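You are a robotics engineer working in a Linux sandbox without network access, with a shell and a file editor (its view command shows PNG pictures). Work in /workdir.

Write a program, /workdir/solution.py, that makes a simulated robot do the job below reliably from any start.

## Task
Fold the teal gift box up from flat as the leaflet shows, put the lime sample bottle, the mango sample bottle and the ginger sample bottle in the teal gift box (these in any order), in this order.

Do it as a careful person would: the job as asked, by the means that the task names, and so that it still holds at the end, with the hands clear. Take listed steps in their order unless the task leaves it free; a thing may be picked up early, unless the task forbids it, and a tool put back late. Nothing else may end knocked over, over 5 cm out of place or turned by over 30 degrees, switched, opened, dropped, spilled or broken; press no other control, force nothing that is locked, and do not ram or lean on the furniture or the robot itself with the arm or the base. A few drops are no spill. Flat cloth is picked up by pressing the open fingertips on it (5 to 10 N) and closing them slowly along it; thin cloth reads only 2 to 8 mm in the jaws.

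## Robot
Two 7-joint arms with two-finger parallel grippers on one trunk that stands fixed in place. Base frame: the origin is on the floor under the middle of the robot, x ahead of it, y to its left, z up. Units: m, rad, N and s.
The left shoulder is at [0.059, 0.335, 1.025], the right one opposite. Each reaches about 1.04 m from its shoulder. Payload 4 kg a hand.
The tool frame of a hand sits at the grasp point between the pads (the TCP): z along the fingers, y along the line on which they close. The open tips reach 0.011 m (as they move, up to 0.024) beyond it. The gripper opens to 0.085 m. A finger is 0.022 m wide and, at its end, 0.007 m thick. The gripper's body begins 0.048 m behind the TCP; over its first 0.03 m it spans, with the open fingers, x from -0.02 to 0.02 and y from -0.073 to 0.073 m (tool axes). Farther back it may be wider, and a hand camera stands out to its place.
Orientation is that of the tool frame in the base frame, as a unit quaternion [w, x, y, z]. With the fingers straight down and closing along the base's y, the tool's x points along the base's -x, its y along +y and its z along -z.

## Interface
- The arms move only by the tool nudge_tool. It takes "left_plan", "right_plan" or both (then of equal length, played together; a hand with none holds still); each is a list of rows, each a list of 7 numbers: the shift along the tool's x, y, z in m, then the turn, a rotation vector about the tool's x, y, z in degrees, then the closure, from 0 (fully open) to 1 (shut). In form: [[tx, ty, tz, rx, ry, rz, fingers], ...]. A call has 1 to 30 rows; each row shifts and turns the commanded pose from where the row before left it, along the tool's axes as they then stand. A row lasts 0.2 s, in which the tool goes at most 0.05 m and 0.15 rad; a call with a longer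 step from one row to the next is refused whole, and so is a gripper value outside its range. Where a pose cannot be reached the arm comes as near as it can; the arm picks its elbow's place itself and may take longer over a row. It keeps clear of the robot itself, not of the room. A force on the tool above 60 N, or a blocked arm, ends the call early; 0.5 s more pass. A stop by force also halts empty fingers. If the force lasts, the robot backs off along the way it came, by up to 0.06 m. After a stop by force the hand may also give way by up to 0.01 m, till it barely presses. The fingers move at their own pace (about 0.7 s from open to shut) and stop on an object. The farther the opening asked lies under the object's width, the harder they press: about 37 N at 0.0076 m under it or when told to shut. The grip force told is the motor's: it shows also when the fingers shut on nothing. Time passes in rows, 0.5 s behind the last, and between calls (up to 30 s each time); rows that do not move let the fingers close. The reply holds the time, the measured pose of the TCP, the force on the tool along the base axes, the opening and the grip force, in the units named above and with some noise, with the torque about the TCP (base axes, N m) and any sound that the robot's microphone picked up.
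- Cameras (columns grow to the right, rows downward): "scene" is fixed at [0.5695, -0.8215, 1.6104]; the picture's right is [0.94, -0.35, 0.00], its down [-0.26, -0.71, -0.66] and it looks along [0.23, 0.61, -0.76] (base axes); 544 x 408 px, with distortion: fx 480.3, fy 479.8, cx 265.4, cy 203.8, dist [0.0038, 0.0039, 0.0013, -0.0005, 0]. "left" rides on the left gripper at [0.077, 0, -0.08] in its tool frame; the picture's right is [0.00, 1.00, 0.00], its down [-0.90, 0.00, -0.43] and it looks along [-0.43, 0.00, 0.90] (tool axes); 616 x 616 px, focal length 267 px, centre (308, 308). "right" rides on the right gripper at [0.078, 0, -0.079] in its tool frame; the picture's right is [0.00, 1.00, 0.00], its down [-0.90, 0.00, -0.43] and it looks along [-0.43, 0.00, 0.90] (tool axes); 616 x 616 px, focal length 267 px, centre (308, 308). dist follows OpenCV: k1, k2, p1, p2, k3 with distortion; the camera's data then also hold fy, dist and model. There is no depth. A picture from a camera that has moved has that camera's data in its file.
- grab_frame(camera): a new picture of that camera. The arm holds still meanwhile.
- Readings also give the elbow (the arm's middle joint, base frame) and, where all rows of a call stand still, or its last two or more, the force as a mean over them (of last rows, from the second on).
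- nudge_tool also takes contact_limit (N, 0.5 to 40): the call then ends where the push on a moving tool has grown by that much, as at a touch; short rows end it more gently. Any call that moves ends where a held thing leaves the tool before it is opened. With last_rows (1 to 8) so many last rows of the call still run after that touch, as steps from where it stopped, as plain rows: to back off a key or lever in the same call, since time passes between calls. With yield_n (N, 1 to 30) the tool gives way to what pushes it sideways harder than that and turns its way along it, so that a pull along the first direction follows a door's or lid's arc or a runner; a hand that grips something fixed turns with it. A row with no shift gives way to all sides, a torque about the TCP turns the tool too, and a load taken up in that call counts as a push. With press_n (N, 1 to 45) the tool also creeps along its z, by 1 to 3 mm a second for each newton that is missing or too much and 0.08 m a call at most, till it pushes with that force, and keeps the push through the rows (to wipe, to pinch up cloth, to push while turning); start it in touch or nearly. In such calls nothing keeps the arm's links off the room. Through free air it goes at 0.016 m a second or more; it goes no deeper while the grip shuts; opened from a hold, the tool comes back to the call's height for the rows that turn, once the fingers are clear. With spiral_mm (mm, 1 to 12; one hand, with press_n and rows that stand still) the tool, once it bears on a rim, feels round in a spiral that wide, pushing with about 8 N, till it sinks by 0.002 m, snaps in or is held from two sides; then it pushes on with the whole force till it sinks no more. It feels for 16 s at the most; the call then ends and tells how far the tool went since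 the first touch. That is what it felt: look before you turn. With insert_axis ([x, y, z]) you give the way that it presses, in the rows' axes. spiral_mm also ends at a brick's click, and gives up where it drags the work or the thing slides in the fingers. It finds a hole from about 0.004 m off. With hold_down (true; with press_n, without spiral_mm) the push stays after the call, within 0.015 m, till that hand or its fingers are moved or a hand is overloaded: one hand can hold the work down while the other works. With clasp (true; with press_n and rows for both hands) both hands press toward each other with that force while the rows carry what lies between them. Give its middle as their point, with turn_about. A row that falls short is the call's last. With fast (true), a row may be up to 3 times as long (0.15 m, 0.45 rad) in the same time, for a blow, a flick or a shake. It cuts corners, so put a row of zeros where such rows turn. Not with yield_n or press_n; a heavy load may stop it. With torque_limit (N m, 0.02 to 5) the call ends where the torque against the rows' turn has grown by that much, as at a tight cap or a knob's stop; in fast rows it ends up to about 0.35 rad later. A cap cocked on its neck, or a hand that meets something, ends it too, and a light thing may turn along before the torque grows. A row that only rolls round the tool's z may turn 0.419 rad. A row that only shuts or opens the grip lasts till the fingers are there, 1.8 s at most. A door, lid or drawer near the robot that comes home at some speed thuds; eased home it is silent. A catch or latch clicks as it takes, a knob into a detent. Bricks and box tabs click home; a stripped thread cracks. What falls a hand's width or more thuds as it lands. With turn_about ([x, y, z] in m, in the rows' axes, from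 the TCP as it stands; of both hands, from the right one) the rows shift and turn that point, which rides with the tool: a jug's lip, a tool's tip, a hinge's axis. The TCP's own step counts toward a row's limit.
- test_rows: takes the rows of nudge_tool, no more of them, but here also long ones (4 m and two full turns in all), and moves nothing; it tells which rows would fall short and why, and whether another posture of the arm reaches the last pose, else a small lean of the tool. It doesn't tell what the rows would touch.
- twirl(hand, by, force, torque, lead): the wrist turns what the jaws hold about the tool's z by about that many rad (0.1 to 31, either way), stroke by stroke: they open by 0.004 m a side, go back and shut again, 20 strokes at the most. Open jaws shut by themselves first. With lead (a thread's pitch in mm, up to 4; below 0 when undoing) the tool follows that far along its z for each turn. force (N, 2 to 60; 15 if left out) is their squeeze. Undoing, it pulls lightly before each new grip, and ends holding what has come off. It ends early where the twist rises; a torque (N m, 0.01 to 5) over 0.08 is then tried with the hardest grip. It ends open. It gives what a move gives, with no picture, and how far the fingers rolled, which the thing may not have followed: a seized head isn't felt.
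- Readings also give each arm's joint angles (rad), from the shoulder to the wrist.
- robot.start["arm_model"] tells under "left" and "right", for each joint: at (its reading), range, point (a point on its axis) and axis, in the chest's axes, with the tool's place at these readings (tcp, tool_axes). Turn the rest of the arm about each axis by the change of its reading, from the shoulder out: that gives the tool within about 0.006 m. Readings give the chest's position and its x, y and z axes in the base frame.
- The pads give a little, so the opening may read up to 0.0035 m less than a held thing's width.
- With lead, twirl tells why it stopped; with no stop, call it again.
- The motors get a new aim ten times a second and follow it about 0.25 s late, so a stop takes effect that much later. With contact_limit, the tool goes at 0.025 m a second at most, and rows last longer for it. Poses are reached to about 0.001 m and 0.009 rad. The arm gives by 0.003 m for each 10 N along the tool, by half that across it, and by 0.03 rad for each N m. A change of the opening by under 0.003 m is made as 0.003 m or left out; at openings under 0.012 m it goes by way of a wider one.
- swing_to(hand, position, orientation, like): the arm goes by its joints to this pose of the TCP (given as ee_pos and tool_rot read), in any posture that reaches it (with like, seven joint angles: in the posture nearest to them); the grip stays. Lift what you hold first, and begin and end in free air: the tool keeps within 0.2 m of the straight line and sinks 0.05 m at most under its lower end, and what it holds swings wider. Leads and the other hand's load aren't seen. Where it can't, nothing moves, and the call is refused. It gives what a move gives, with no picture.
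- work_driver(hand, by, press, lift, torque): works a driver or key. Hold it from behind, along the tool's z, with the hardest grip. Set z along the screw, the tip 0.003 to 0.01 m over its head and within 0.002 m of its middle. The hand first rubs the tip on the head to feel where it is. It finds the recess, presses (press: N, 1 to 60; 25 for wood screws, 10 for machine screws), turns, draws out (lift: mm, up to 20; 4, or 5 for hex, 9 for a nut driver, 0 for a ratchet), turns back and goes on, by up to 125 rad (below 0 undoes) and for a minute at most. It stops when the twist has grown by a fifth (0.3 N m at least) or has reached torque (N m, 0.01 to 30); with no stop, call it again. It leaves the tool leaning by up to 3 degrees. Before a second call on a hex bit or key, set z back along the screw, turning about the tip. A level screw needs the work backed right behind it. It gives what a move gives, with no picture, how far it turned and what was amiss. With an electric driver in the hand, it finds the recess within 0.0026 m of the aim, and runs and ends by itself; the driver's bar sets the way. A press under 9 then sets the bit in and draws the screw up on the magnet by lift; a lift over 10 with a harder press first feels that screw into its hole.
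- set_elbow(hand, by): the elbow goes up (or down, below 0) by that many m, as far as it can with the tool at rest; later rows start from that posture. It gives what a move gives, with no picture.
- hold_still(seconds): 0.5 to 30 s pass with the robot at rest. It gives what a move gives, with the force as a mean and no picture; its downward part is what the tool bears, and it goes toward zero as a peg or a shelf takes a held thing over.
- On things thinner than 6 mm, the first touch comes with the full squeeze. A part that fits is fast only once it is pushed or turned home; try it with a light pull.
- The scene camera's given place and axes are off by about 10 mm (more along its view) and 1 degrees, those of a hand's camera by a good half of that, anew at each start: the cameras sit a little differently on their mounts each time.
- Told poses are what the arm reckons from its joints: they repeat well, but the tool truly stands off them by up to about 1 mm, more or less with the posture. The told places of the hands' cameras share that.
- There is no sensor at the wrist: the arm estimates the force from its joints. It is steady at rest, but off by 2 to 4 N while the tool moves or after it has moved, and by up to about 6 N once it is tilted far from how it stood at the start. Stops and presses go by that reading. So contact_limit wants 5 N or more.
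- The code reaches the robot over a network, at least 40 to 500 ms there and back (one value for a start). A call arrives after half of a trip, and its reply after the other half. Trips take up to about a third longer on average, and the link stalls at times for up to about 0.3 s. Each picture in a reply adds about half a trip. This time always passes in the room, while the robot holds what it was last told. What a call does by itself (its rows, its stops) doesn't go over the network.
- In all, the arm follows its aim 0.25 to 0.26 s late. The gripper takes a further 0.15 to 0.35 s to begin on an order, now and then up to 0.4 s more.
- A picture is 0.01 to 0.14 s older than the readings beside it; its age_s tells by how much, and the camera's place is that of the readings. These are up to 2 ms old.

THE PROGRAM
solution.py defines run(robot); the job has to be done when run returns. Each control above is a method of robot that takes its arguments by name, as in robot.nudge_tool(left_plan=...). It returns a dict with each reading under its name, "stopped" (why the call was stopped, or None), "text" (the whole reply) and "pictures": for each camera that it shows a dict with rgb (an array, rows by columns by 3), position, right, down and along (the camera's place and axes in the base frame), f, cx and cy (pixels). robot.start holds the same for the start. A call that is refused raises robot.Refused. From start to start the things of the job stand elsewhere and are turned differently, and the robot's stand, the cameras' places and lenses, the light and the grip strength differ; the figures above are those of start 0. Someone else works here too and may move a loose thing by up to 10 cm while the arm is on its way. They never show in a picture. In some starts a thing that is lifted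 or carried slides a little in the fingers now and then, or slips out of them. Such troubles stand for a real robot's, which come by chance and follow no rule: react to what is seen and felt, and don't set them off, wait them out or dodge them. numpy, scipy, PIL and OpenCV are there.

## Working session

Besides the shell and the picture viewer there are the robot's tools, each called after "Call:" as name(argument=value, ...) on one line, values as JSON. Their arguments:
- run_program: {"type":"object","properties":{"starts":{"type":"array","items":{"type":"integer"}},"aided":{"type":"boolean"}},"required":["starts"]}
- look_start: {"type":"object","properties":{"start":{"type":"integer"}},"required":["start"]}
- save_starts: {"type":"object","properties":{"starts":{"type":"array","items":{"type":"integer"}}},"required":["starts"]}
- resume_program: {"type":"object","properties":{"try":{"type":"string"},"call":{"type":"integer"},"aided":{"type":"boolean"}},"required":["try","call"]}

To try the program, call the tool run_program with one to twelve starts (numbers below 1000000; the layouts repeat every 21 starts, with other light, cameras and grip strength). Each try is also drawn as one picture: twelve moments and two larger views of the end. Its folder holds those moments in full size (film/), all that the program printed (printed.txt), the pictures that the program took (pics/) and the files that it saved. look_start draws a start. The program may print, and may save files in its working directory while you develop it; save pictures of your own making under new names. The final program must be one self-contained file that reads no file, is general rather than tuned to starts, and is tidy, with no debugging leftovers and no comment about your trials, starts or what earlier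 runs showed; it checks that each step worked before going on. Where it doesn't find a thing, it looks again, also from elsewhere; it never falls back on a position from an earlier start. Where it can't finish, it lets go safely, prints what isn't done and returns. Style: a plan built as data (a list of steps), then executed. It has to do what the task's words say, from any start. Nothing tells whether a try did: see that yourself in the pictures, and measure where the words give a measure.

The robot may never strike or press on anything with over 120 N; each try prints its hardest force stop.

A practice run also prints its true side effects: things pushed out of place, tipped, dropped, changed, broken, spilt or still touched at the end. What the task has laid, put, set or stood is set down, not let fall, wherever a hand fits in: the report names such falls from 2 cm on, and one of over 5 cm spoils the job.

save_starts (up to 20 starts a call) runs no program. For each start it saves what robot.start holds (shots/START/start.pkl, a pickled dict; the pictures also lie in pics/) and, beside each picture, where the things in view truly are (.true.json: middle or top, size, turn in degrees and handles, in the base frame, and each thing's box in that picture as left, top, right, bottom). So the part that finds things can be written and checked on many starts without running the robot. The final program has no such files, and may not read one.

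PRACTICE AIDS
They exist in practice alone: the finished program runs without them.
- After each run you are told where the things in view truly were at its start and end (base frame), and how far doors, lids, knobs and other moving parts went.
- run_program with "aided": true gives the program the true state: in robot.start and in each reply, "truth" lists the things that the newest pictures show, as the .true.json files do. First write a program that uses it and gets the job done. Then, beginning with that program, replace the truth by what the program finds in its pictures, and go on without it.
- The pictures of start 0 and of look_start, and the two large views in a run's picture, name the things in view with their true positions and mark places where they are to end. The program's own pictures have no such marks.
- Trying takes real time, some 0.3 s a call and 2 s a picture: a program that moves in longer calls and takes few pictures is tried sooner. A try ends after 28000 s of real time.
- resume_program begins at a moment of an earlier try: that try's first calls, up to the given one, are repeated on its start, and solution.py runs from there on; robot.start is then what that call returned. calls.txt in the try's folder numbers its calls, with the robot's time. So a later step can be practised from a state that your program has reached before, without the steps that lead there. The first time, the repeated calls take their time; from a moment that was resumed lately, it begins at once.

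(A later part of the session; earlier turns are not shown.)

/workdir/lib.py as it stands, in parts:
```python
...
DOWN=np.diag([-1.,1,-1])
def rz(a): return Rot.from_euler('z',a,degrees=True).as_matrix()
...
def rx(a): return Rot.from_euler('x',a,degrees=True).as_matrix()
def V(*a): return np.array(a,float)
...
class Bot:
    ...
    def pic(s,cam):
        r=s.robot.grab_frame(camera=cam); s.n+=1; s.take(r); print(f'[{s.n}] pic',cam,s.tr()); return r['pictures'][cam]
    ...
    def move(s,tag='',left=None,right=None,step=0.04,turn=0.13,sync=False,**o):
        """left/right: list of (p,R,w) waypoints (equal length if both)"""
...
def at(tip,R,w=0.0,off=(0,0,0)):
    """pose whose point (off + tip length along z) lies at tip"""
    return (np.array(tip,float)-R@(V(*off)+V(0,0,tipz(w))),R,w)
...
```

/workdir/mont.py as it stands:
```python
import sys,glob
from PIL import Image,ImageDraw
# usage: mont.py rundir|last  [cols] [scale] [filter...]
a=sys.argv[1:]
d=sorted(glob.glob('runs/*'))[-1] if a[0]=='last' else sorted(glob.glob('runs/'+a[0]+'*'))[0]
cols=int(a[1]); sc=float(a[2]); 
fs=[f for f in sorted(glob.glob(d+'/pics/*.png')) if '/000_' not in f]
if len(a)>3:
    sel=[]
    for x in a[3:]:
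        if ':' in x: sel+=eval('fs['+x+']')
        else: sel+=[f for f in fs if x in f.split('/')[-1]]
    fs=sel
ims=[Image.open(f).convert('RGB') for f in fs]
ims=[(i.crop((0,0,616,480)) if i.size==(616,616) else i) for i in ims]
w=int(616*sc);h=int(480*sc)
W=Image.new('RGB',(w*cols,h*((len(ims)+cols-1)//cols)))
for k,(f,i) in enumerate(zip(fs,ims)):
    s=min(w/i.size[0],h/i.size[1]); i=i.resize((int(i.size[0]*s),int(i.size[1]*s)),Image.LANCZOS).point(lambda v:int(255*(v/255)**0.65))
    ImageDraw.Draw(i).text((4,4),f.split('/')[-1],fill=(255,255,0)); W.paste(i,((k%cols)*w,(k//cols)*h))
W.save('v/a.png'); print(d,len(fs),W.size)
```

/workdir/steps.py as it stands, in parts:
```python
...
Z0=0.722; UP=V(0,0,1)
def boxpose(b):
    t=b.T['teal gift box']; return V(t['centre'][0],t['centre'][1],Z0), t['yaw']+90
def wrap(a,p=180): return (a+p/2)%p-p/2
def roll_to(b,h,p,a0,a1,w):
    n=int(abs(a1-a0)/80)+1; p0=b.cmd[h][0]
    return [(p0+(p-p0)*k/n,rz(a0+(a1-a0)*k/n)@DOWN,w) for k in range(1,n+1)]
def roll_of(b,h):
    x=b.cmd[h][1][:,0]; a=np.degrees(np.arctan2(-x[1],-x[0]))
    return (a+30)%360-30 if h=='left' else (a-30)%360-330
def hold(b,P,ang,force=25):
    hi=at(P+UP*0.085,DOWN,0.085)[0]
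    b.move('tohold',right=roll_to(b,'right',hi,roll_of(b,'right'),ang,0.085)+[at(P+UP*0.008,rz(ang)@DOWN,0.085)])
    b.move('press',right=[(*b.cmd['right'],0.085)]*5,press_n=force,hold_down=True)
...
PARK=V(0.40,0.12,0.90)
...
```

Call:
run_program(starts=[0], aided=true)

```text
start 0: the program ran to its end; ended at 88 s after 36 calls; force stops 0; side effects: none; picture: runs/013_start0/film.png
truly, at the start (base frame, m): teal gift box middle [0.675, -0.165, 0.723], turned -90.0 degrees; lime sample bottle middle [0.672, 0.194, 0.768], turned -5.0 degrees; teal gift box inside top [0.679, -0.165, 0.725], turned -90.0 degrees; mango sample bottle middle [0.768, 0.238, 0.768], turned 52.0 degrees; ginger sample bottle middle [0.791, -0.437, 0.768], turned 42.0 degrees; teal gift box front wall middle [0.589, -0.165, 0.723], turned to 0.0 degrees (shut 90.0, open 0.0); teal gift box right front ear middle [0.591, -0.302, 0.723], turned to 0.0 degrees (shut 90.0, open 0.0); teal gift box right outer wall middle [0.675, -0.303, 0.723], turned to 0.0 degrees (shut 90.0, open 0.0); teal gift box right wall top middle [0.675, -0.33, 0.723], turned to 0.0 degrees (shut 90.0, open 0.0); teal gift box right inner wall middle [0.675, -0.357, 0.723], turned to 0.0 degrees (shut 90.0, open 0.0); teal gift box left front ear middle [0.591, -0.028, 0.723], turned to 0.0 degrees (shut 90.0, open 0.0); teal gift box left inner wall middle [0.675, 0.026, 0.723], turned to 0.0 degrees (shut 90.0, open 0.0); bamboo board middle [0.73, -0.165, 0.722], turned -90.0 degrees; teal gift box left outer wall middle [0.675, -0.028, 0.723], turned to 0.0 degrees (shut 90.0, open 0.0); teal gift box left wall top middle [0.675, 0.0, 0.723], turned to 0.0 degrees (shut 90.0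, open 0.0); teal gift box back wall middle [0.761, -0.165, 0.723], turned to 0.0 degrees (shut 90.0, open 0.0)
truly, at the end (base frame, m): teal gift box middle [0.63, -0.167, 0.723], turned 91.0 degrees; lime sample bottle middle [0.672, 0.194, 0.768], turned -5.0 degrees; teal gift box inside top [0.626, -0.167, 0.725], turned 91.0 degrees; mango sample bottle middle [0.768, 0.238, 0.768], turned 52.0 degrees; ginger sample bottle middle [0.791, -0.437, 0.768], turned 42.0 degrees; teal gift box front wall middle [0.693, -0.166, 0.748], turned to 87.0 degrees (shut 90.0, open 0.0); teal gift box back wall middle [0.567, -0.168, 0.748], turned to 87.6 degrees (shut 90.0, open 0.0); bamboo board middle [0.73, -0.165, 0.722], turned -90.0 degrees; teal gift box right front ear middle [0.705, -0.033, 0.745], turned to -34.1 degrees (shut 90.0, open 0.0); teal gift box left front ear middle [0.71, -0.297, 0.745], turned to -34.1 degrees (shut 90.0, open 0.0); teal gift box right outer wall middle [0.627, -0.029, 0.724], turned to 0.2 degrees (shut 90.0, open 0.0); teal gift box left outer wall middle [0.633, -0.304, 0.724], turned to 0.3 degrees (shut 90.0, open 0.0); teal gift box right back ear middle [0.549, -0.037, 0.746], turned to -35.3 degrees (shut 90.0, open 0.0); teal gift box left back ear middle [0.555, -0.3, 0.746], turned to -35.3 degrees (shut 90.0, open 0.0); teal gift box right wall top middle [0.627, -0.002, 0.724], turned to -0.0 degrees (shut 90.0, open 0.0); teal gift box left wall top middle [0.633, -0.332, 0.724], turned to -0.0 degrees (shut 90.0, open 0.0)
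truly, parts that move: teal gift box front wall turns from 90 (shut) to 0 (open) degrees: 0 at the start, 0 to 158.9 on the way, 87 at the end; teal gift box right front ear turns from 90 (shut) to 0 (open) degrees: 0 at the start, -71.2 to 0 on the way, -34.1 at the end; teal gift box right outer wall turns from 90 (shut) to 0 (open) degrees: 0 at the start, 0 to 0.3 on the way, 0.2 at the end; teal gift box right wall top turns from 90 (shut) to 0 (open) degrees: 0 at the start, 0 to 0 on the way, -0 at the end; teal gift box right inner wall turns from 90 (shut) to 0 (open) degrees: 0 at the start, 0 to 0 on the way, -0 at the end; teal gift box left front ear turns from 90 (shut) to 0 (open) degrees: 0 at the start, -71.2 to 0 on the way, -34.1 at the end; teal gift box left inner wall turns from 90 (shut) to 0 (open) degrees: 0 at the start, 0 to 0 on the way, -0 at the end; teal gift box left outer wall turns from 90 (shut) to 0 (open) degrees: 0 at the start, 0 to 0.4 on the way, 0.3 at the end
```

```bash
cd /workdir; ./lg; python3 mont.py last 2 0.8
```

```text
11:38:32
runs/013_start0
[1] 6.4 pre: L e(0.1,0.1,0.2;0.2) F[1.1, 0.1, 0.8] w0.0 R e(0.2,0.3,-0.5;0.0) F[0.4, 1.1, -0.2] w85.1  | (675,-165,723 y0 t0) 
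[2] 8.7 touch: R e(-0.2,0.7,11.8;0.0) F[0.7, 1.0, 1.6] w85.1 stopped in row 7 (right hand): touch | (675,-165,723 y0 t0) 
z [ 0.7968 -0.1643  0.7218]
[3] 11.2 push: R e(-0.5,-0.1,0.0;0.2) F[0.6, 2.5, 0.3] w85.1  | (622,-165,723 y0 t0) 
[4] 13.2 off: R e(-0.7,-0.3,-0.1;0.3) F[0.1, 1.7, 1.5] w85.1  | (622,-165,724 y0 t0) 
[5] 19.9 tohold: R e(0.0,0.4,0.4;0.3) F[0.1, 1.3, 0.6] w85.1  | (622,-165,724 y0 t0) 
[6] 21.8 press: R e(0.3,0.2,-6.0;0.4) F[-8.7, -1.1, 23.9] w85.6  | (622,-165,723 y0 t0) 
[7] 27.4 under: L e(-1.5,-0.6,1.7;0.3) F[0.7, 1.3, 0.2] w0.0  | (623,-165,723 y0 t0) 
[8] 31.3 fold: L e(-5.1,-3.7,3.4;0.6) F[-7.3, 1.6, -0.1] w0.0  | (627,-166,723 y1 t0) F=129 B=1 
[9] 32.4 150: L e(-5.0,-4.4,5.9;0.5) F[-7.5, 0.8, 6.1] w0.0  | (627,-166,723 y1 t0) F=135 B=1 rfe=-1 lfe=-1 
[10] 33.5 160: L e(-5.6,-5.4,9.6;0.6) F[-10.7, 2.4, 9.7] w0.0  | (627,-166,723 y1 t0) F=140 B=1 rfe=-9 lfe=-9 
[11] 34.6 170: L e(-6.2,-6.8,13.6;0.8) F[-10.2, 3.6, 14.6] w0.0  | (627,-166,723 y1 t0) F=145 B=1 rfe=-22 lfe=-22 
[12] 35.7 180: L e(-5.8,-8.7,17.5;1.3) F[-11.8, 2.4, 18.3] w0.0  | (627,-166,723 y1 t0) F=150 B=1 rfe=-38 lfe=-38 
[13] 36.8 185: L e(-3.5,-9.7,15.8;1.3) F[-5.1, -1.2, 13.6] w0.0  | (627,-166,723 y1 t0) F=159 B=1 rfe=-71 lfe=-71 
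[14] 41.4 back: L e(21.8,-79.2,-34.0;0.4) F[0.1, -0.4, -0.4] w0.0 left hand out of reach, approached as far as the arm can: row 16 (row 16: joint 4 at its end (1 is at the shoulder); short by 0.018 m and 0.0 rad) | (627,-166,723 y1 t0) F=87 B=1 rfe=-34 lfe=-34 
[15] 43.3 unhold: R e(-4.8,-0.8,-18.2;1.1) F[1.9, 2.8, -0.2] w85.1  | (626,-166,723 y1 t0) F=87 B=1 rfe=-34 lfe=-34 
[16] pic right (626,-166,723 y1 t0) F=87 B=1 rfe=-34 lfe=-34 
[17] 47.6 topinch: R e(0.7,-0.2,0.7;0.4) F[1.2, 0.2, 0.6] w50.4  | (626,-166,723 y1 t0) F=87 B=1 rfe=-34 lfe=-34 
[18] 49.4 pinch: R e(0.2,-0.3,0.7;0.4) F[2.3, -0.1, -1.4] w2.8  | (626,-166,724 y1 t0) F=89 B=1 rfe=-34 lfe=-34 
[19] 56.3 turn: R e(1.3,-0.1,1.0;0.3) F[0.8, 0.7, -0.9] w2.8  | (588,-166,724 y180 t1) F=89 B=1 rfe=-34 lfe=-34 
[20] 57.8 turn: R e(1.1,-0.3,0.9;0.2) F[-3.4, 0.5, 2.0] w2.8  | (624,-166,723 y180 t0) F=90 B=1 rfe=-34 lfe=-34 
[21] 59.4 open: R e(1.2,0.7,0.6;0.2) F[-2.0, 0.7, -0.1] w40.0  | (624,-166,723 y180 t0) F=87 B=1 rfe=-34 lfe=-34 
[22] 61.2 up: R e(0.9,-0.1,1.2;0.3) F[0.1, 0.3, 0.1] w40.0  | (624,-166,723 y180 t0) F=87 B=1 rfe=-34 lfe=-34 
[23] pic scene (624,-166,723 y180 t0) F=87 B=1 rfe=-34 lfe=-34 
[24] 65.9 tohold: R e(1.8,0.5,1.8;0.4) F[1.7, 1.6, 1.3] w85.1  | (624,-166,723 y180 t0) F=87 B=1 rfe=-34 lfe=-34 
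[25] 67.8 press: R e(1.9,1.0,-5.7;0.7) F[-8.3, -0.9, 24.7] w85.6  | (624,-166,723 y180 t0) F=87 B=1 rfe=-34 lfe=-34 
[26] 70.5 under: L e(0.0,-0.1,0.1;0.4) F[-1.8, 1.8, 0.9] w0.0  | (625,-166,723 y180 t0) F=87 B=1 rfe=-34 lfe=-34 
[27] 74.4 fold: L e(-2.9,-3.6,3.3;0.3) F[-5.1, 2.3, 1.3] w0.0  | (630,-167,723 y181 t0) F=87 B=130 rfe=-34 lfe=-34 
[28] 75.5 150: L e(-3.0,-3.9,5.8;0.5) F[-6.1, 2.5, 5.1] w0.0  | (630,-167,723 y181 t0) F=87 B=136 rfe=-34 rbe=-2 lfe=-34 lbe=-2 
[29] 76.6 160: L e(-4.4,-5.0,9.4;0.7) F[-9.3, 2.9, 10.4] w0.0  | (630,-167,723 y181 t0) F=87 B=140 rfe=-34 rbe=-11 lfe=-34 lbe=-11 
[30] 77.8 170: L e(-4.7,-6.5,13.2;0.9) F[-13.2, 4.1, 13.6] w0.0  | (630,-167,723 y181 t0) F=87 B=146 rfe=-34 rbe=-23 lfe=-34 lbe=-23 
[31] 78.9 180: L e(-4.2,-8.5,17.2;1.5) F[-10.3, 2.8, 17.8] w0.0  | (630,-167,723 y181 t0) F=87 B=151 rfe=-34 rbe=-41 lfe=-34 lbe=-41 
[32] 80.0 185: L e(-1.9,-9.2,15.3;1.5) F[-5.1, 0.3, 16.3] w0.0  | (630,-167,723 y181 t0) F=87 B=160 rfe=-34 rbe=-73 lfe=-34 lbe=-73 
[33] 85.1 back: L e(21.0,-73.8,-31.5;0.2) F[0.6, -0.3, -0.2] w0.0 left hand out of reach, approached as far as the arm can: row 16 (row 16: joint 4 at its end (1 is at the shoulder); short by 0.01 m and 0.0 rad) | (630,-167,723 y181 t0) F=87 B=88 rfe=-34 rbe=-35 lfe=-34 lbe=-35 
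[34] 87.0 unhold: R e(-5.9,-1.4,-19.3;1.0) F[-1.1, 1.8, -0.4] w85.1  | (630,-167,723 y181 t0) F=87 B=88 rfe=-34 rbe=-35 lfe=-34 lbe=-35 
[35] pic right (630,-167,723 y181 t0) F=87 B=88 rfe=-34 rbe=-35 lfe=-34 lbe=-35 
[36] pic scene (630,-167,723 y181 t0) F=87 B=88 rfe=-34 rbe=-35 lfe=-34 lbe=-35 
runs/013_start0 4 (984, 768)
```

View /workdir/v/a.png

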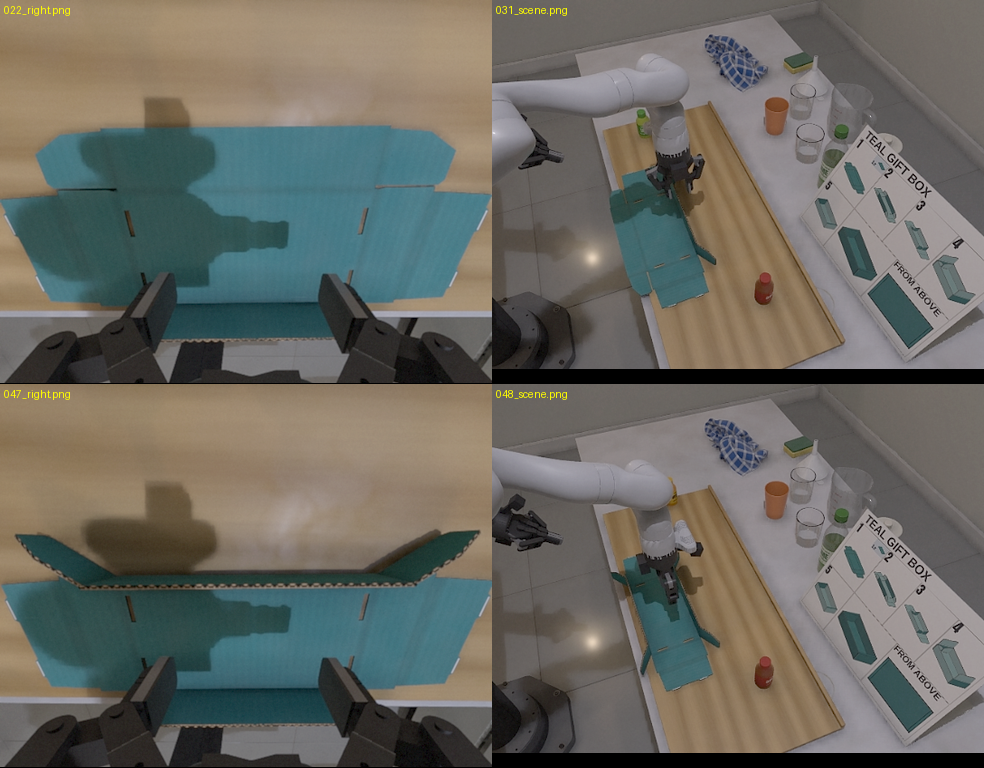

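```bash
cd /workdir && ls && cat lib.py && cat steps.py && cat solution.py && cat lg && cat mont.py
```

```text
__pycache__
lg
lib.py
mont.py
pics
runs
shots
solution.py
start0
steps.py
tt.py
v
vis.py
import numpy as np
from scipy.spatial.transform import Rotation as Rot
np.set_printoptions(precision=4,suppress=True,linewidth=200)
def q2R(q): return Rot.from_quat([q[1],q[2],q[3],q[0]]).as_matrix()
DOWN=np.diag([-1.,1,-1])
def rz(a): return Rot.from_euler('z',a,degrees=True).as_matrix()
def ry(a): return Rot.from_euler('y',a,degrees=True).as_matrix()
def rx(a): return Rot.from_euler('x',a,degrees=True).as_matrix()
def V(*a): return np.array(a,float)
def tipz(w): return 0.011+np.sqrt(0.0575**2-(w/2-0.0055)**2)-0.044
def clo(w): return float(np.clip(1-w/0.085,0,1))
SHORT={'front wall':'F','back wall':'B','right front ear':'rfe','right back ear':'rbe','left front ear':'lfe','left back ear':'lbe','right outer wall':'rO','right wall top':'rT','right inner wall':'rI','left outer wall':'lO','left wall top':'lT','left inner wall':'lI'}
_F=open('log.txt','w')
def print(*a):
    _F.write(' '.join(str(x) for x in a)+'\n'); _F.flush()
class Bot:
    def __init__(s,robot):
        s.robot=robot; s.r=robot.start; s.n=0; s.T={}
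        s.cmd={}; s.w={}
        for h in('left','right'):
            s.cmd[h]=s.pose(h); s.w[h]=s.r[h+'_gripper_width']
            if s.w[h]<0.004: s.w[h]=0
        s.take(s.r)
    def pose(s,h): return np.array(s.r[h+'_ee_pos']),q2R(s.r[h+'_tool_rot'])
    def take(s,r):
        if 'left_ee_pos' in r: s.r=r
        t=r.get('truth')
        s.now={}
        if t:
            for x in (t['things'] if isinstance(t,dict) else t): s.T[x['name']]=x; s.now[x['name']]=x
    def tr(s):
        o=''
        b=s.now.get('teal gift box')
        if b: o+=f"({b['centre'][0]*1e3:.0f},{b['centre'][1]*1e3:.0f},{b['centre'][2]*1e3:.0f} y{b['yaw']+90:.0f} t{b['tilt']}) "
        for k,v in SHORT.items():
            x=s.now.get('teal gift box '+k)
            if x and abs(x['now'])>0.5: o+=f"{v}={x['now']:.0f} "
        return o
    def log(s,tag,hs=('left','right')):
        r=s.r; o=f"[{s.n}] {r['time_s']:.1f} {tag}:"
        for h in hs:
            p,R=s.pose(h); e=(p-s.cmd[h][0])*1000; ea=np.degrees(Rot.from_matrix(s.cmd[h][1].T@R).magnitude())
            o+=f" {h[0].upper()} e({e[0]:.1f},{e[1]:.1f},{e[2]:.1f};{ea:.1f}) F{r[h+'_force']} w{r[h+'_gripper_width']*1000:.1f}"
        ex=[l for l in r['text'].split('\n') if not l.startswith(('time_s','left_','right_','chest','left joints','right joints'))]
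        print(o,' '.join(ex).replace('the force on the tool changed by as much as was asked; the commanded pose now lies on the row\'s line, as far along as the tool got','touch')[:260],'|',s.tr())
    def pic(s,cam):
        r=s.robot.grab_frame(camera=cam); s.n+=1; s.take(r); print(f'[{s.n}] pic',cam,s.tr()); return r['pictures'][cam]
    def rows(s,h,poses):
        p0,R0=s.cmd[h]; out=[]
        for p,R,w in poses:
            out.append([float(x) for x in (*(R0.T@(p-p0)),*Rot.from_matrix(R0.T@R).as_rotvec(degrees=True),clo(w))]); p0,R0=p,R
        return out
    def move(s,tag='',left=None,right=None,step=0.04,turn=0.13,sync=False,**o):
        """left/right: list of (p,R,w) waypoints (equal length if both)"""
        P={h:(v if isinstance(v,list) else [v]) for h,v in(('left',left),('right',right)) if v is not None}
        D={h:[] for h in P}; cur={h:(*s.cmd[h],s.w[h]) for h in P}
        for i in range(max(len(v) for v in P.values())):
            W={h:v[min(i,len(v)-1)] for h,v in P.items()}
            W={h:(np.array(v[0],float),v[1],v[2] if len(v)>2 else cur[h][2]) for h,v in W.items()}
            rv={h:Rot.from_matrix(cur[h][1].T@W[h][1]).as_rotvec() for h in P}
            n=max(1,*[int(np.ceil(max(np.linalg.norm(W[h][0]-cur[h][0])/step,np.linalg.norm(rv[h])/turn)-1e-6)) for h in P])
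            for h in P:
                for k in range(1,n+1):
                    D[h].append((cur[h][0]+(W[h][0]-cur[h][0])*k/n,cur[h][1]@Rot.from_rotvec(rv[h]*k/n).as_matrix(),W[h][2]))
                cur[h]=W[h]
        N=len(next(iter(D.values())))
        for a in range(0,N,30):
            r=s.robot.nudge_tool(**{h+'_plan':s.rows(h,D[h][a:a+30]) for h in P},**o); s.n+=1; s.take(r)
            for h in P:
                p,R,w=D[h][a:a+30][-1]; s.cmd[h]=(p,R); s.w[h]=w
            s.log(tag,tuple(P))
            if r['stopped'] or 'press_n' in o or 'yield_n' in o:
                for h in P: s.cmd[h]=s.pose(h)
            if r['stopped']: break
        if sync:
            for h in P:
                if np.linalg.norm(s.pose(h)[0]-s.cmd[h][0])>0.0015: s.cmd[h]=s.pose(h)
        return r
    def still(s,t=0.5):
        r=s.robot.hold_still(seconds=t); s.n+=1; s.take(r); s.log('still'); return r
def at(tip,R,w=0.0,off=(0,0,0)):
    """pose whose point (off + tip length along z) lies at tip"""
    return (np.array(tip,float)-R@(V(*off)+V(0,0,tipz(w))),R,w)
def touch(P,n,R,w=0.0):
    """pose whose fingertip corner deepest along -n lies in the plane (P,n), near P"""
    c=[V(sx*0.011,sy*(w/2+0.007),0) for sx in(-1,1) for sy in(-1,1)]
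    d=np.array([(R@k)@n for k in c]); wt=np.exp(-(d-d.min())/0.001); wt/=wt.sum()
    off=sum(a*k for a,k in zip(wt,c))
    return at(P+n*((R@off)@n-d.min()),R,w,off)
from lib import *
Z0=0.722; UP=V(0,0,1)
def boxpose(b):
    t=b.T['teal gift box']; return V(t['centre'][0],t['centre'][1],Z0), t['yaw']+90
def wrap(a,p=180): return (a+p/2)%p-p/2
def roll_to(b,h,p,a0,a1,w):
    n=int(abs(a1-a0)/80)+1; p0=b.cmd[h][0]
    return [(p0+(p-p0)*k/n,rz(a0+(a1-a0)*k/n)@DOWN,w) for k in range(1,n+1)]
def roll_of(b,h):
    x=b.cmd[h][1][:,0]; a=np.degrees(np.arctan2(-x[1],-x[0]))
    return (a+30)%360-30 if h=='left' else (a-30)%360-330
def hold(b,P,ang,force=25):
    hi=at(P+UP*0.085,DOWN,0.085)[0]
    b.move('tohold',right=roll_to(b,'right',hi,roll_of(b,'right'),ang,0.085)+[at(P+UP*0.008,rz(ang)@DOWN,0.085)])
    b.move('press',right=[(*b.cmd['right'],0.085)]*5,press_n=force,hold_down=True)
def unhold(b):
    p,R=b.pose('right'); b.cmd['right']=(p,R)
    b.move('unhold',right=[(p+UP*0.02,R,0.085),(p+UP*0.1,R,0.085)],step=0.02,sync=True)
def push_out(b,dist):
    C,psi=boxpose(b)
    Rp=ry(-25)@DOWN; o=(0.011,0,0)
    b.move('pre',left=roll_to(b,'left',V(0.42,0.15,0.95),0,179,0),right=[at(C+V(0.122,0,0.12),Rp,0.085,o)]*2+[at(C+V(0.122,0.0,0.008),Rp,0.085,o)])
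    b.move('touch',right=at(C+V(0.122,0.0,-0.012),Rp,0.085,o),step=0.002,contact_limit=5)
    p,R=b.cmd['right']; print('z',(p+R@V(0.011,0,tipz(0.085))))
    b.move('push',right=[(p+V(-0.0115-dist,0,0.0005),R,0.085)],step=0.008)
    b.move('off',right=[(p+V(-dist,0,0.01),R,0.085),(p+V(-dist-0.05,0,0.12),DOWN,0.085)],sync=True)
PARK=V(0.40,0.12,0.90)
def fold_long(b,top=185):
    C,psi=boxpose(b); psi=wrap(psi); F=rz(psi); X=F[:,0]
    hold(b,C+X*0.025,psi-180)
    C,psi=boxpose(b)
    H=C-X*0.0615+UP*0.0015
    Rw=rz(-15)@ry(-58)@rz(180)@DOWN
    def arc(a,r=0.039,lead=0):
        a=np.radians(a); d=-X*np.cos(a)+UP*np.sin(a); n=-X*np.sin(a)-UP*np.cos(a)
        return touch(H+X*lead+r*d+0.0015*n,n,Rw)
    p,R,w=arc(-10)
    b.move('under',left=[(p-X*0.05+UP*0.03,R,0),(p-X*0.04,R,0),(p,R,0)])
    b.move('fold',left=[arc(a,lead=np.interp(a,[0,90,180],[0,0.007,0.004])) for a in range(0,141,10)],step=0.015)
    for a in (150,160,170,180,top): b.move(str(a),left=arc(a,lead=0.004))
    b.move('back',left=[arc(a,lead=0.003) for a in range(170,59,-15)]+[(H-X*0.08+UP*0.05,Rw,0),(PARK,Rw,0)],sync=True)
    unhold(b)
def turn(b,by,to,via):
    C,psi=boxpose(b); psi=wrap(psi); X=rz(psi)[:,0]
    a0=psi-270
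    g=lambda C,a,z,w: at(C-rz(psi+a)[:,0]*0.0615+UP*z,rz(a0+a)@DOWN,w)
    b.move('topinch',right=roll_to(b,'right',g(C,0,0.1,0.05)[0],roll_of(b,'right'),a0,0.05)+[g(C,0,0.02,0.05)])
    b.move('pinch',right=[g(C,0,0.02,0.0)])
    b.move('turn',right=[g(via,0,0.021,0)]+[g(via,a,0.021,0) for a in np.linspace(0,by-psi,int(abs(by)/7)+1)[1:]]+[g(to,by-psi,0.02,0)],step=0.015)
    b.move('open',right=[g(to,by-psi,0.023,0.04)])
    b.move('up',right=[g(to,by-psi,0.11,0.04)],sync=True)
import sys; sys.path.insert(0,'/workdir')
from steps import *
def run(robot):
    b=Bot(robot)
    C,_=boxpose(b)
    push_out(b,0.052)
    fold_long(b)
    b.pic('right')
    turn(b,180,V(0.623,C[1],Z0),V(0.575,C[1],Z0))
    b.pic('scene')
    fold_long(b)
    b.pic('right')
    b.pic('scene')
#!/bin/bash
cd /workdir; d=$(ls -d runs/*|tail -1); date +%T; echo $d; cut -c1-${1:-330} $d/log.txt; tail -5 $d/printed.txt
import sys,glob
from PIL import Image,ImageDraw
# usage: mont.py rundir|last  [cols] [scale] [filter...]
a=sys.argv[1:]
d=sorted(glob.glob('runs/*'))[-1] if a[0]=='last' else sorted(glob.glob('runs/'+a[0]+'*'))[0]
cols=int(a[1]); sc=float(a[2]); 
fs=[f for f in sorted(glob.glob(d+'/pics/*.png')) if '/000_' not in f]
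if len(a)>3:
    sel=[]
    for x in a[3:]:
        if ':' in x: sel+=eval('fs['+x+']')
        else: sel+=[f for f in fs if x in f.split('/')[-1]]
    fs=sel
ims=[Image.open(f).convert('RGB') for f in fs]
ims=[(i.crop((0,0,616,480)) if i.size==(616,616) else i) for i in ims]
w=int(616*sc);h=int(480*sc)
W=Image.new('RGB',(w*cols,h*((len(ims)+cols-1)//cols)))
for k,(f,i) in enumerate(zip(fs,ims)):
    s=min(w/i.size[0],h/i.size[1]); i=i.resize((int(i.size[0]*s),int(i.size[1]*s)),Image.LANCZOS).point(lambda v:int(255*(v/255)**0.65))
    ImageDraw.Draw(i).text((4,4),f.split('/')[-1],fill=(255,255,0)); W.paste(i,((k%cols)*w,(k//cols)*h))
W.save('v/a.png'); print(d,len(fs),W.size)
```

View /workdir/start0/pics/000_scene.png

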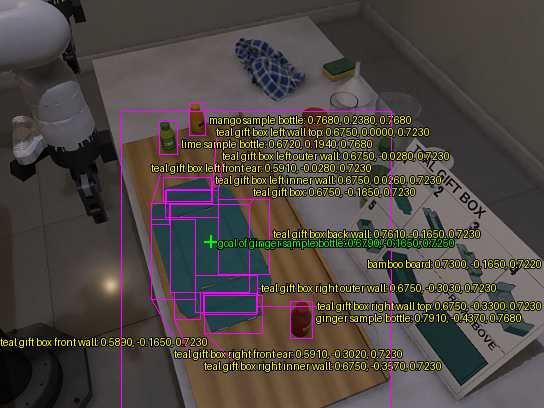

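```bash
cd /workdir && ./lg 260 && python3 mont.py last 2 1.0 && cat runs/013_start0/calls.txt | cut -c1-100 | tail -8; cat vis.py; cat tt.py
```

```text
11:39:26
runs/013_start0
[1] 6.4 pre: L e(0.1,0.1,0.2;0.2) F[1.1, 0.1, 0.8] w0.0 R e(0.2,0.3,-0.5;0.0) F[0.4, 1.1, -0.2] w85.1  | (675,-165,723 y0 t0) 
[2] 8.7 touch: R e(-0.2,0.7,11.8;0.0) F[0.7, 1.0, 1.6] w85.1 stopped in row 7 (right hand): touch | (675,-165,723 y0 t0) 
z [ 0.7968 -0.1643  0.7218]
[3] 11.2 push: R e(-0.5,-0.1,0.0;0.2) F[0.6, 2.5, 0.3] w85.1  | (622,-165,723 y0 t0) 
[4] 13.2 off: R e(-0.7,-0.3,-0.1;0.3) F[0.1, 1.7, 1.5] w85.1  | (622,-165,724 y0 t0) 
[5] 19.9 tohold: R e(0.0,0.4,0.4;0.3) F[0.1, 1.3, 0.6] w85.1  | (622,-165,724 y0 t0) 
[6] 21.8 press: R e(0.3,0.2,-6.0;0.4) F[-8.7, -1.1, 23.9] w85.6  | (622,-165,723 y0 t0) 
[7] 27.4 under: L e(-1.5,-0.6,1.7;0.3) F[0.7, 1.3, 0.2] w0.0  | (623,-165,723 y0 t0) 
[8] 31.3 fold: L e(-5.1,-3.7,3.4;0.6) F[-7.3, 1.6, -0.1] w0.0  | (627,-166,723 y1 t0) F=129 B=1 
[9] 32.4 150: L e(-5.0,-4.4,5.9;0.5) F[-7.5, 0.8, 6.1] w0.0  | (627,-166,723 y1 t0) F=135 B=1 rfe=-1 lfe=-1 
[10] 33.5 160: L e(-5.6,-5.4,9.6;0.6) F[-10.7, 2.4, 9.7] w0.0  | (627,-166,723 y1 t0) F=140 B=1 rfe=-9 lfe=-9 
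[11] 34.6 170: L e(-6.2,-6.8,13.6;0.8) F[-10.2, 3.6, 14.6] w0.0  | (627,-166,723 y1 t0) F=145 B=1 rfe=-22 lfe=-22 
[12] 35.7 180: L e(-5.8,-8.7,17.5;1.3) F[-11.8, 2.4, 18.3] w0.0  | (627,-166,723 y1 t0) F=150 B=1 rfe=-38 lfe=-38 
[13] 36.8 185: L e(-3.5,-9.7,15.8;1.3) F[-5.1, -1.2, 13.6] w0.0  | (627,-166,723 y1 t0) F=159 B=1 rfe=-71 lfe=-71 
[14] 41.4 back: L e(21.8,-79.2,-34.0;0.4) F[0.1, -0.4, -0.4] w0.0 left hand out of reach, approached as far as the arm can: row 16 (row 16: joint 4 at its end (1 is at the shoulder); short by 0.018 m and 0.0 rad) | (627,-166,723 y1 t0) F=87 B=1 rfe=-34 lfe=-34
[15] 43.3 unhold: R e(-4.8,-0.8,-18.2;1.1) F[1.9, 2.8, -0.2] w85.1  | (626,-166,723 y1 t0) F=87 B=1 rfe=-34 lfe=-34 
[16] pic right (626,-166,723 y1 t0) F=87 B=1 rfe=-34 lfe=-34 
[17] 47.6 topinch: R e(0.7,-0.2,0.7;0.4) F[1.2, 0.2, 0.6] w50.4  | (626,-166,723 y1 t0) F=87 B=1 rfe=-34 lfe=-34 
[18] 49.4 pinch: R e(0.2,-0.3,0.7;0.4) F[2.3, -0.1, -1.4] w2.8  | (626,-166,724 y1 t0) F=89 B=1 rfe=-34 lfe=-34 
[19] 56.3 turn: R e(1.3,-0.1,1.0;0.3) F[0.8, 0.7, -0.9] w2.8  | (588,-166,724 y180 t1) F=89 B=1 rfe=-34 lfe=-34 
[20] 57.8 turn: R e(1.1,-0.3,0.9;0.2) F[-3.4, 0.5, 2.0] w2.8  | (624,-166,723 y180 t0) F=90 B=1 rfe=-34 lfe=-34 
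[21] 59.4 open: R e(1.2,0.7,0.6;0.2) F[-2.0, 0.7, -0.1] w40.0  | (624,-166,723 y180 t0) F=87 B=1 rfe=-34 lfe=-34 
[22] 61.2 up: R e(0.9,-0.1,1.2;0.3) F[0.1, 0.3, 0.1] w40.0  | (624,-166,723 y180 t0) F=87 B=1 rfe=-34 lfe=-34 
[23] pic scene (624,-166,723 y180 t0) F=87 B=1 rfe=-34 lfe=-34 
[24] 65.9 tohold: R e(1.8,0.5,1.8;0.4) F[1.7, 1.6, 1.3] w85.1  | (624,-166,723 y180 t0) F=87 B=1 rfe=-34 lfe=-34 
[25] 67.8 press: R e(1.9,1.0,-5.7;0.7) F[-8.3, -0.9, 24.7] w85.6  | (624,-166,723 y180 t0) F=87 B=1 rfe=-34 lfe=-34 
[26] 70.5 under: L e(0.0,-0.1,0.1;0.4) F[-1.8, 1.8, 0.9] w0.0  | (625,-166,723 y180 t0) F=87 B=1 rfe=-34 lfe=-34 
[27] 74.4 fold: L e(-2.9,-3.6,3.3;0.3) F[-5.1, 2.3, 1.3] w0.0  | (630,-167,723 y181 t0) F=87 B=130 rfe=-34 lfe=-34 
[28] 75.5 150: L e(-3.0,-3.9,5.8;0.5) F[-6.1, 2.5, 5.1] w0.0  | (630,-167,723 y181 t0) F=87 B=136 rfe=-34 rbe=-2 lfe=-34 lbe=-2 
[29] 76.6 160: L e(-4.4,-5.0,9.4;0.7) F[-9.3, 2.9, 10.4] w0.0  | (630,-167,723 y181 t0) F=87 B=140 rfe=-34 rbe=-11 lfe=-34 lbe=-11 
[30] 77.8 170: L e(-4.7,-6.5,13.2;0.9) F[-13.2, 4.1, 13.6] w0.0  | (630,-167,723 y181 t0) F=87 B=146 rfe=-34 rbe=-23 lfe=-34 lbe=-23 
[31] 78.9 180: L e(-4.2,-8.5,17.2;1.5) F[-10.3, 2.8, 17.8] w0.0  | (630,-167,723 y181 t0) F=87 B=151 rfe=-34 rbe=-41 lfe=-34 lbe=-41 
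[32] 80.0 185: L e(-1.9,-9.2,15.3;1.5) F[-5.1, 0.3, 16.3] w0.0  | (630,-167,723 y181 t0) F=87 B=160 rfe=-34 rbe=-73 lfe=-34 lbe=-73 
[33] 85.1 back: L e(21.0,-73.8,-31.5;0.2) F[0.6, -0.3, -0.2] w0.0 left hand out of reach, approached as far as the arm can: row 16 (row 16: joint 4 at its end (1 is at the shoulder); short by 0.01 m and 0.0 rad) | (630,-167,723 y181 t0) F=87 B=88 rfe=-34 rbe=-
[34] 87.0 unhold: R e(-5.9,-1.4,-19.3;1.0) F[-1.1, 1.8, -0.4] w85.1  | (630,-167,723 y181 t0) F=87 B=88 rfe=-34 rbe=-35 lfe=-34 lbe=-35 
[35] pic right (630,-167,723 y181 t0) F=87 B=88 rfe=-34 rbe=-35 lfe=-34 lbe=-35 
[36] pic scene (630,-167,723 y181 t0) F=87 B=88 rfe=-34 rbe=-35 lfe=-34 lbe=-35 
runs/013_start0 4 (1232, 960)
29 76.6 s nudge_tool
30 77.8 s nudge_tool
31 78.9 s nudge_tool
32 80.0 s nudge_tool
33 85.1 s nudge_tool
34 87.0 s nudge_tool
35 87.4 s grab_frame
36 88.0 s grab_frame
import json,numpy as np,cv2
from PIL import Image
def load(p):
    c=json.load(open(p.replace('.png','.json')))
    c={k:(np.array(v) if isinstance(v,list) else v) for k,v in c.items()}
    c['rgb']=np.array(Image.open(p).convert('RGB')); return c
def proj(c,P):
    d=np.asarray(P)-c['position']; z=d@c['along']; x=d@c['right']/z; y=d@c['down']/z
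    if 'dist' in c:
        k1,k2,p1,p2,k3=c['dist']; r2=x*x+y*y; s=1+k1*r2+k2*r2*r2+k3*r2**3
        x,y=x*s+2*p1*x*y+p2*(r2+2*x*x), y*s+p1*(r2+2*y*y)+2*p2*x*y
    return np.stack([c['cx']+c['f']*x,c['cy']+c.get('fy',c['f'])*y],-1)
def ortho(c,x0,x1,y0,y1,z,res):
    X,Y=np.meshgrid(np.arange(x0,x1,res),np.arange(y0,y1,res),indexing='ij')
    uv=proj(c,np.stack([X,Y,np.full_like(X,z)],-1)).astype(np.float32)-0.5
    return cv2.remap(c['rgb'],uv[...,0],uv[...,1],cv2.INTER_CUBIC)
import json,glob,sys
for s in range(20):
    T={}
    for f in glob.glob(f'shots/{s}/pics/*.true.json'):
        for t in json.load(open(f))['things']: T[t['name']]=t
    print('==',s)
    for n,t in T.items():
        if 'moves' in t: continue
        print('  ',n,t.get('centre',t.get('top')),t['size'],t['yaw'],t.get('foot_top_z'))
    print('  ',[n.replace('teal gift box ','') for n,t in T.items() if 'moves' in t])
```

View /workdir/v/a.png

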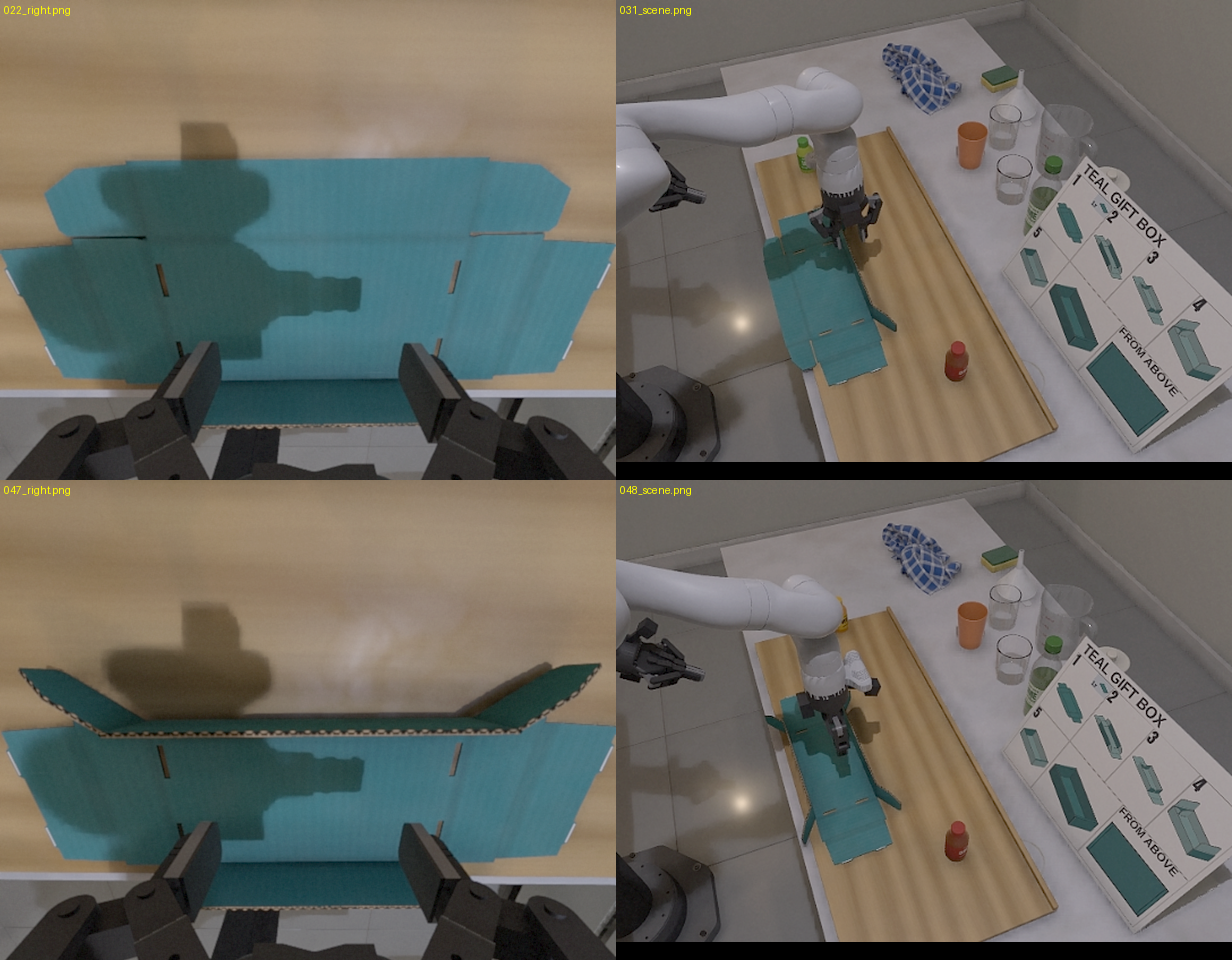

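```bash
cd /workdir && python3 - <<'E'
s=open('steps.py').read()
s=s.replace("PARK=V(0.40,0.12,0.90)","PARK=V(0.46,0.12,0.90)")
s+='''
def lean_on(P,n,R,w=0.0,ys=None):
    """fingertip(s) centred over P, resting on the plane (P,n)"""
    ys=ys or (-w/2-0.007,w/2+0.007)
    c=[V(sx*0.011,y,0) for sx in(-1,1) for y in ys]; m=sum(c)/4
    d=min((R@(k-m))@n for k in c)
    return at(P-n*d,R,w,m)
def rollR(b,h,R,p,w,via=None):
    """waypoints to orientation R keeping the roll within range"""
    x=R[:,0]; y=R[:,1]
    a=np.degrees(np.arctan2(-x[1]-y[0],-x[0]+y[1]))
    a=(a+30)%360-30 if h=='left' else (a-30)%360-330
    return roll_to(b,h,p,roll_of(b,h),a,w)+[(p,R,w)]
def place(b,by,to):
    C,psi=boxpose(b); psi=wrap(psi); a0=psi-270
    g=lambda C,a,z,w: at(C-rz(psi+a)[:,0]*0.0615+UP*z,rz(a0+a)@DOWN,w)
    b.move('topinch',right=roll_to(b,'right',g(C,0,0.1,0.04)[0],roll_of(b,'right'),a0,0.04)+[g(C,0,0.02,0.04)])
    b.move('pinch',right=[g(C,0,0.02,0.0)])
    b.move('turn',right=[g(C+(to-C)*k,(by-psi)*k,0.021,0) for k in np.linspace(0,1,7)[1:]]+[g(to,by-psi,0.02,0)],step=0.015)
    b.move('open',right=[g(to,by-psi,0.023,0.04)])
    b.move('up',right=[g(to,by-psi,0.11,0.04)],sync=True)
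def frame(b):
    C,psi=boxpose(b); psi=wrap(psi); F=rz(psi); return C,psi,F,F[:,0],F[:,1]
def ears(b,top=165):
    C,psi,F,X,Y=frame(b)
    R=F@rx(-20)@DOWN
    for s in(-1,1):
        H=C+X*s*0.0615+Y*0.110+UP*0.018
        def arc(a,r=0.036,dz=0):
            a=np.radians(a); d=Y*np.cos(a)-s*X*np.sin(a); n=s*X*np.cos(a)+Y*np.sin(a)
            return lean_on(H+r*d+0.0015*n+UP*dz,n,R)
        pre=rollR(b,'left',R,arc(-70,dz=0.08)[0],0) if s<0 else [arc(-70,dz=0.05)]
        b.move('toear',left=pre+[arc(-70)])
        b.move('ear0',left=[arc(a) for a in range(-60,1,15)])
        b.move('ear90',left=[arc(a) for a in range(15,91,15)])
        b.move('ear135',left=[arc(a) for a in range(105,136,15)])
        b.move('ear',left=[arc(a) for a in (150,top)])
        b.move('ear+',left=[arc(a) for a in (top+10,)])
        b.move('back',left=[arc(a) for a in range(150,59,-15)]+[arc(60,dz=0.05)])
'''
open('steps.py','w').write(s)
E
cat > solution.py <<'E'
import sys; sys.path.insert(0,'/workdir')
from steps import *
def run(robot):
    b=Bot(robot)
    b.pic('scene')
    b.move('park',left=[(PARK+V(0,0.03,0.05),DOWN@rz(-170),0)])
    C,_=boxpose(b)
    place(b,30,V(0.61,C[1],Z0))
    C,psi,F,X,Y=frame(b)
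    hold(b,C-Y*0.045,psi-180)
    ears(b)
    b.pic('left')
    b.pic('scene')
E
```

```text
(no output)
```

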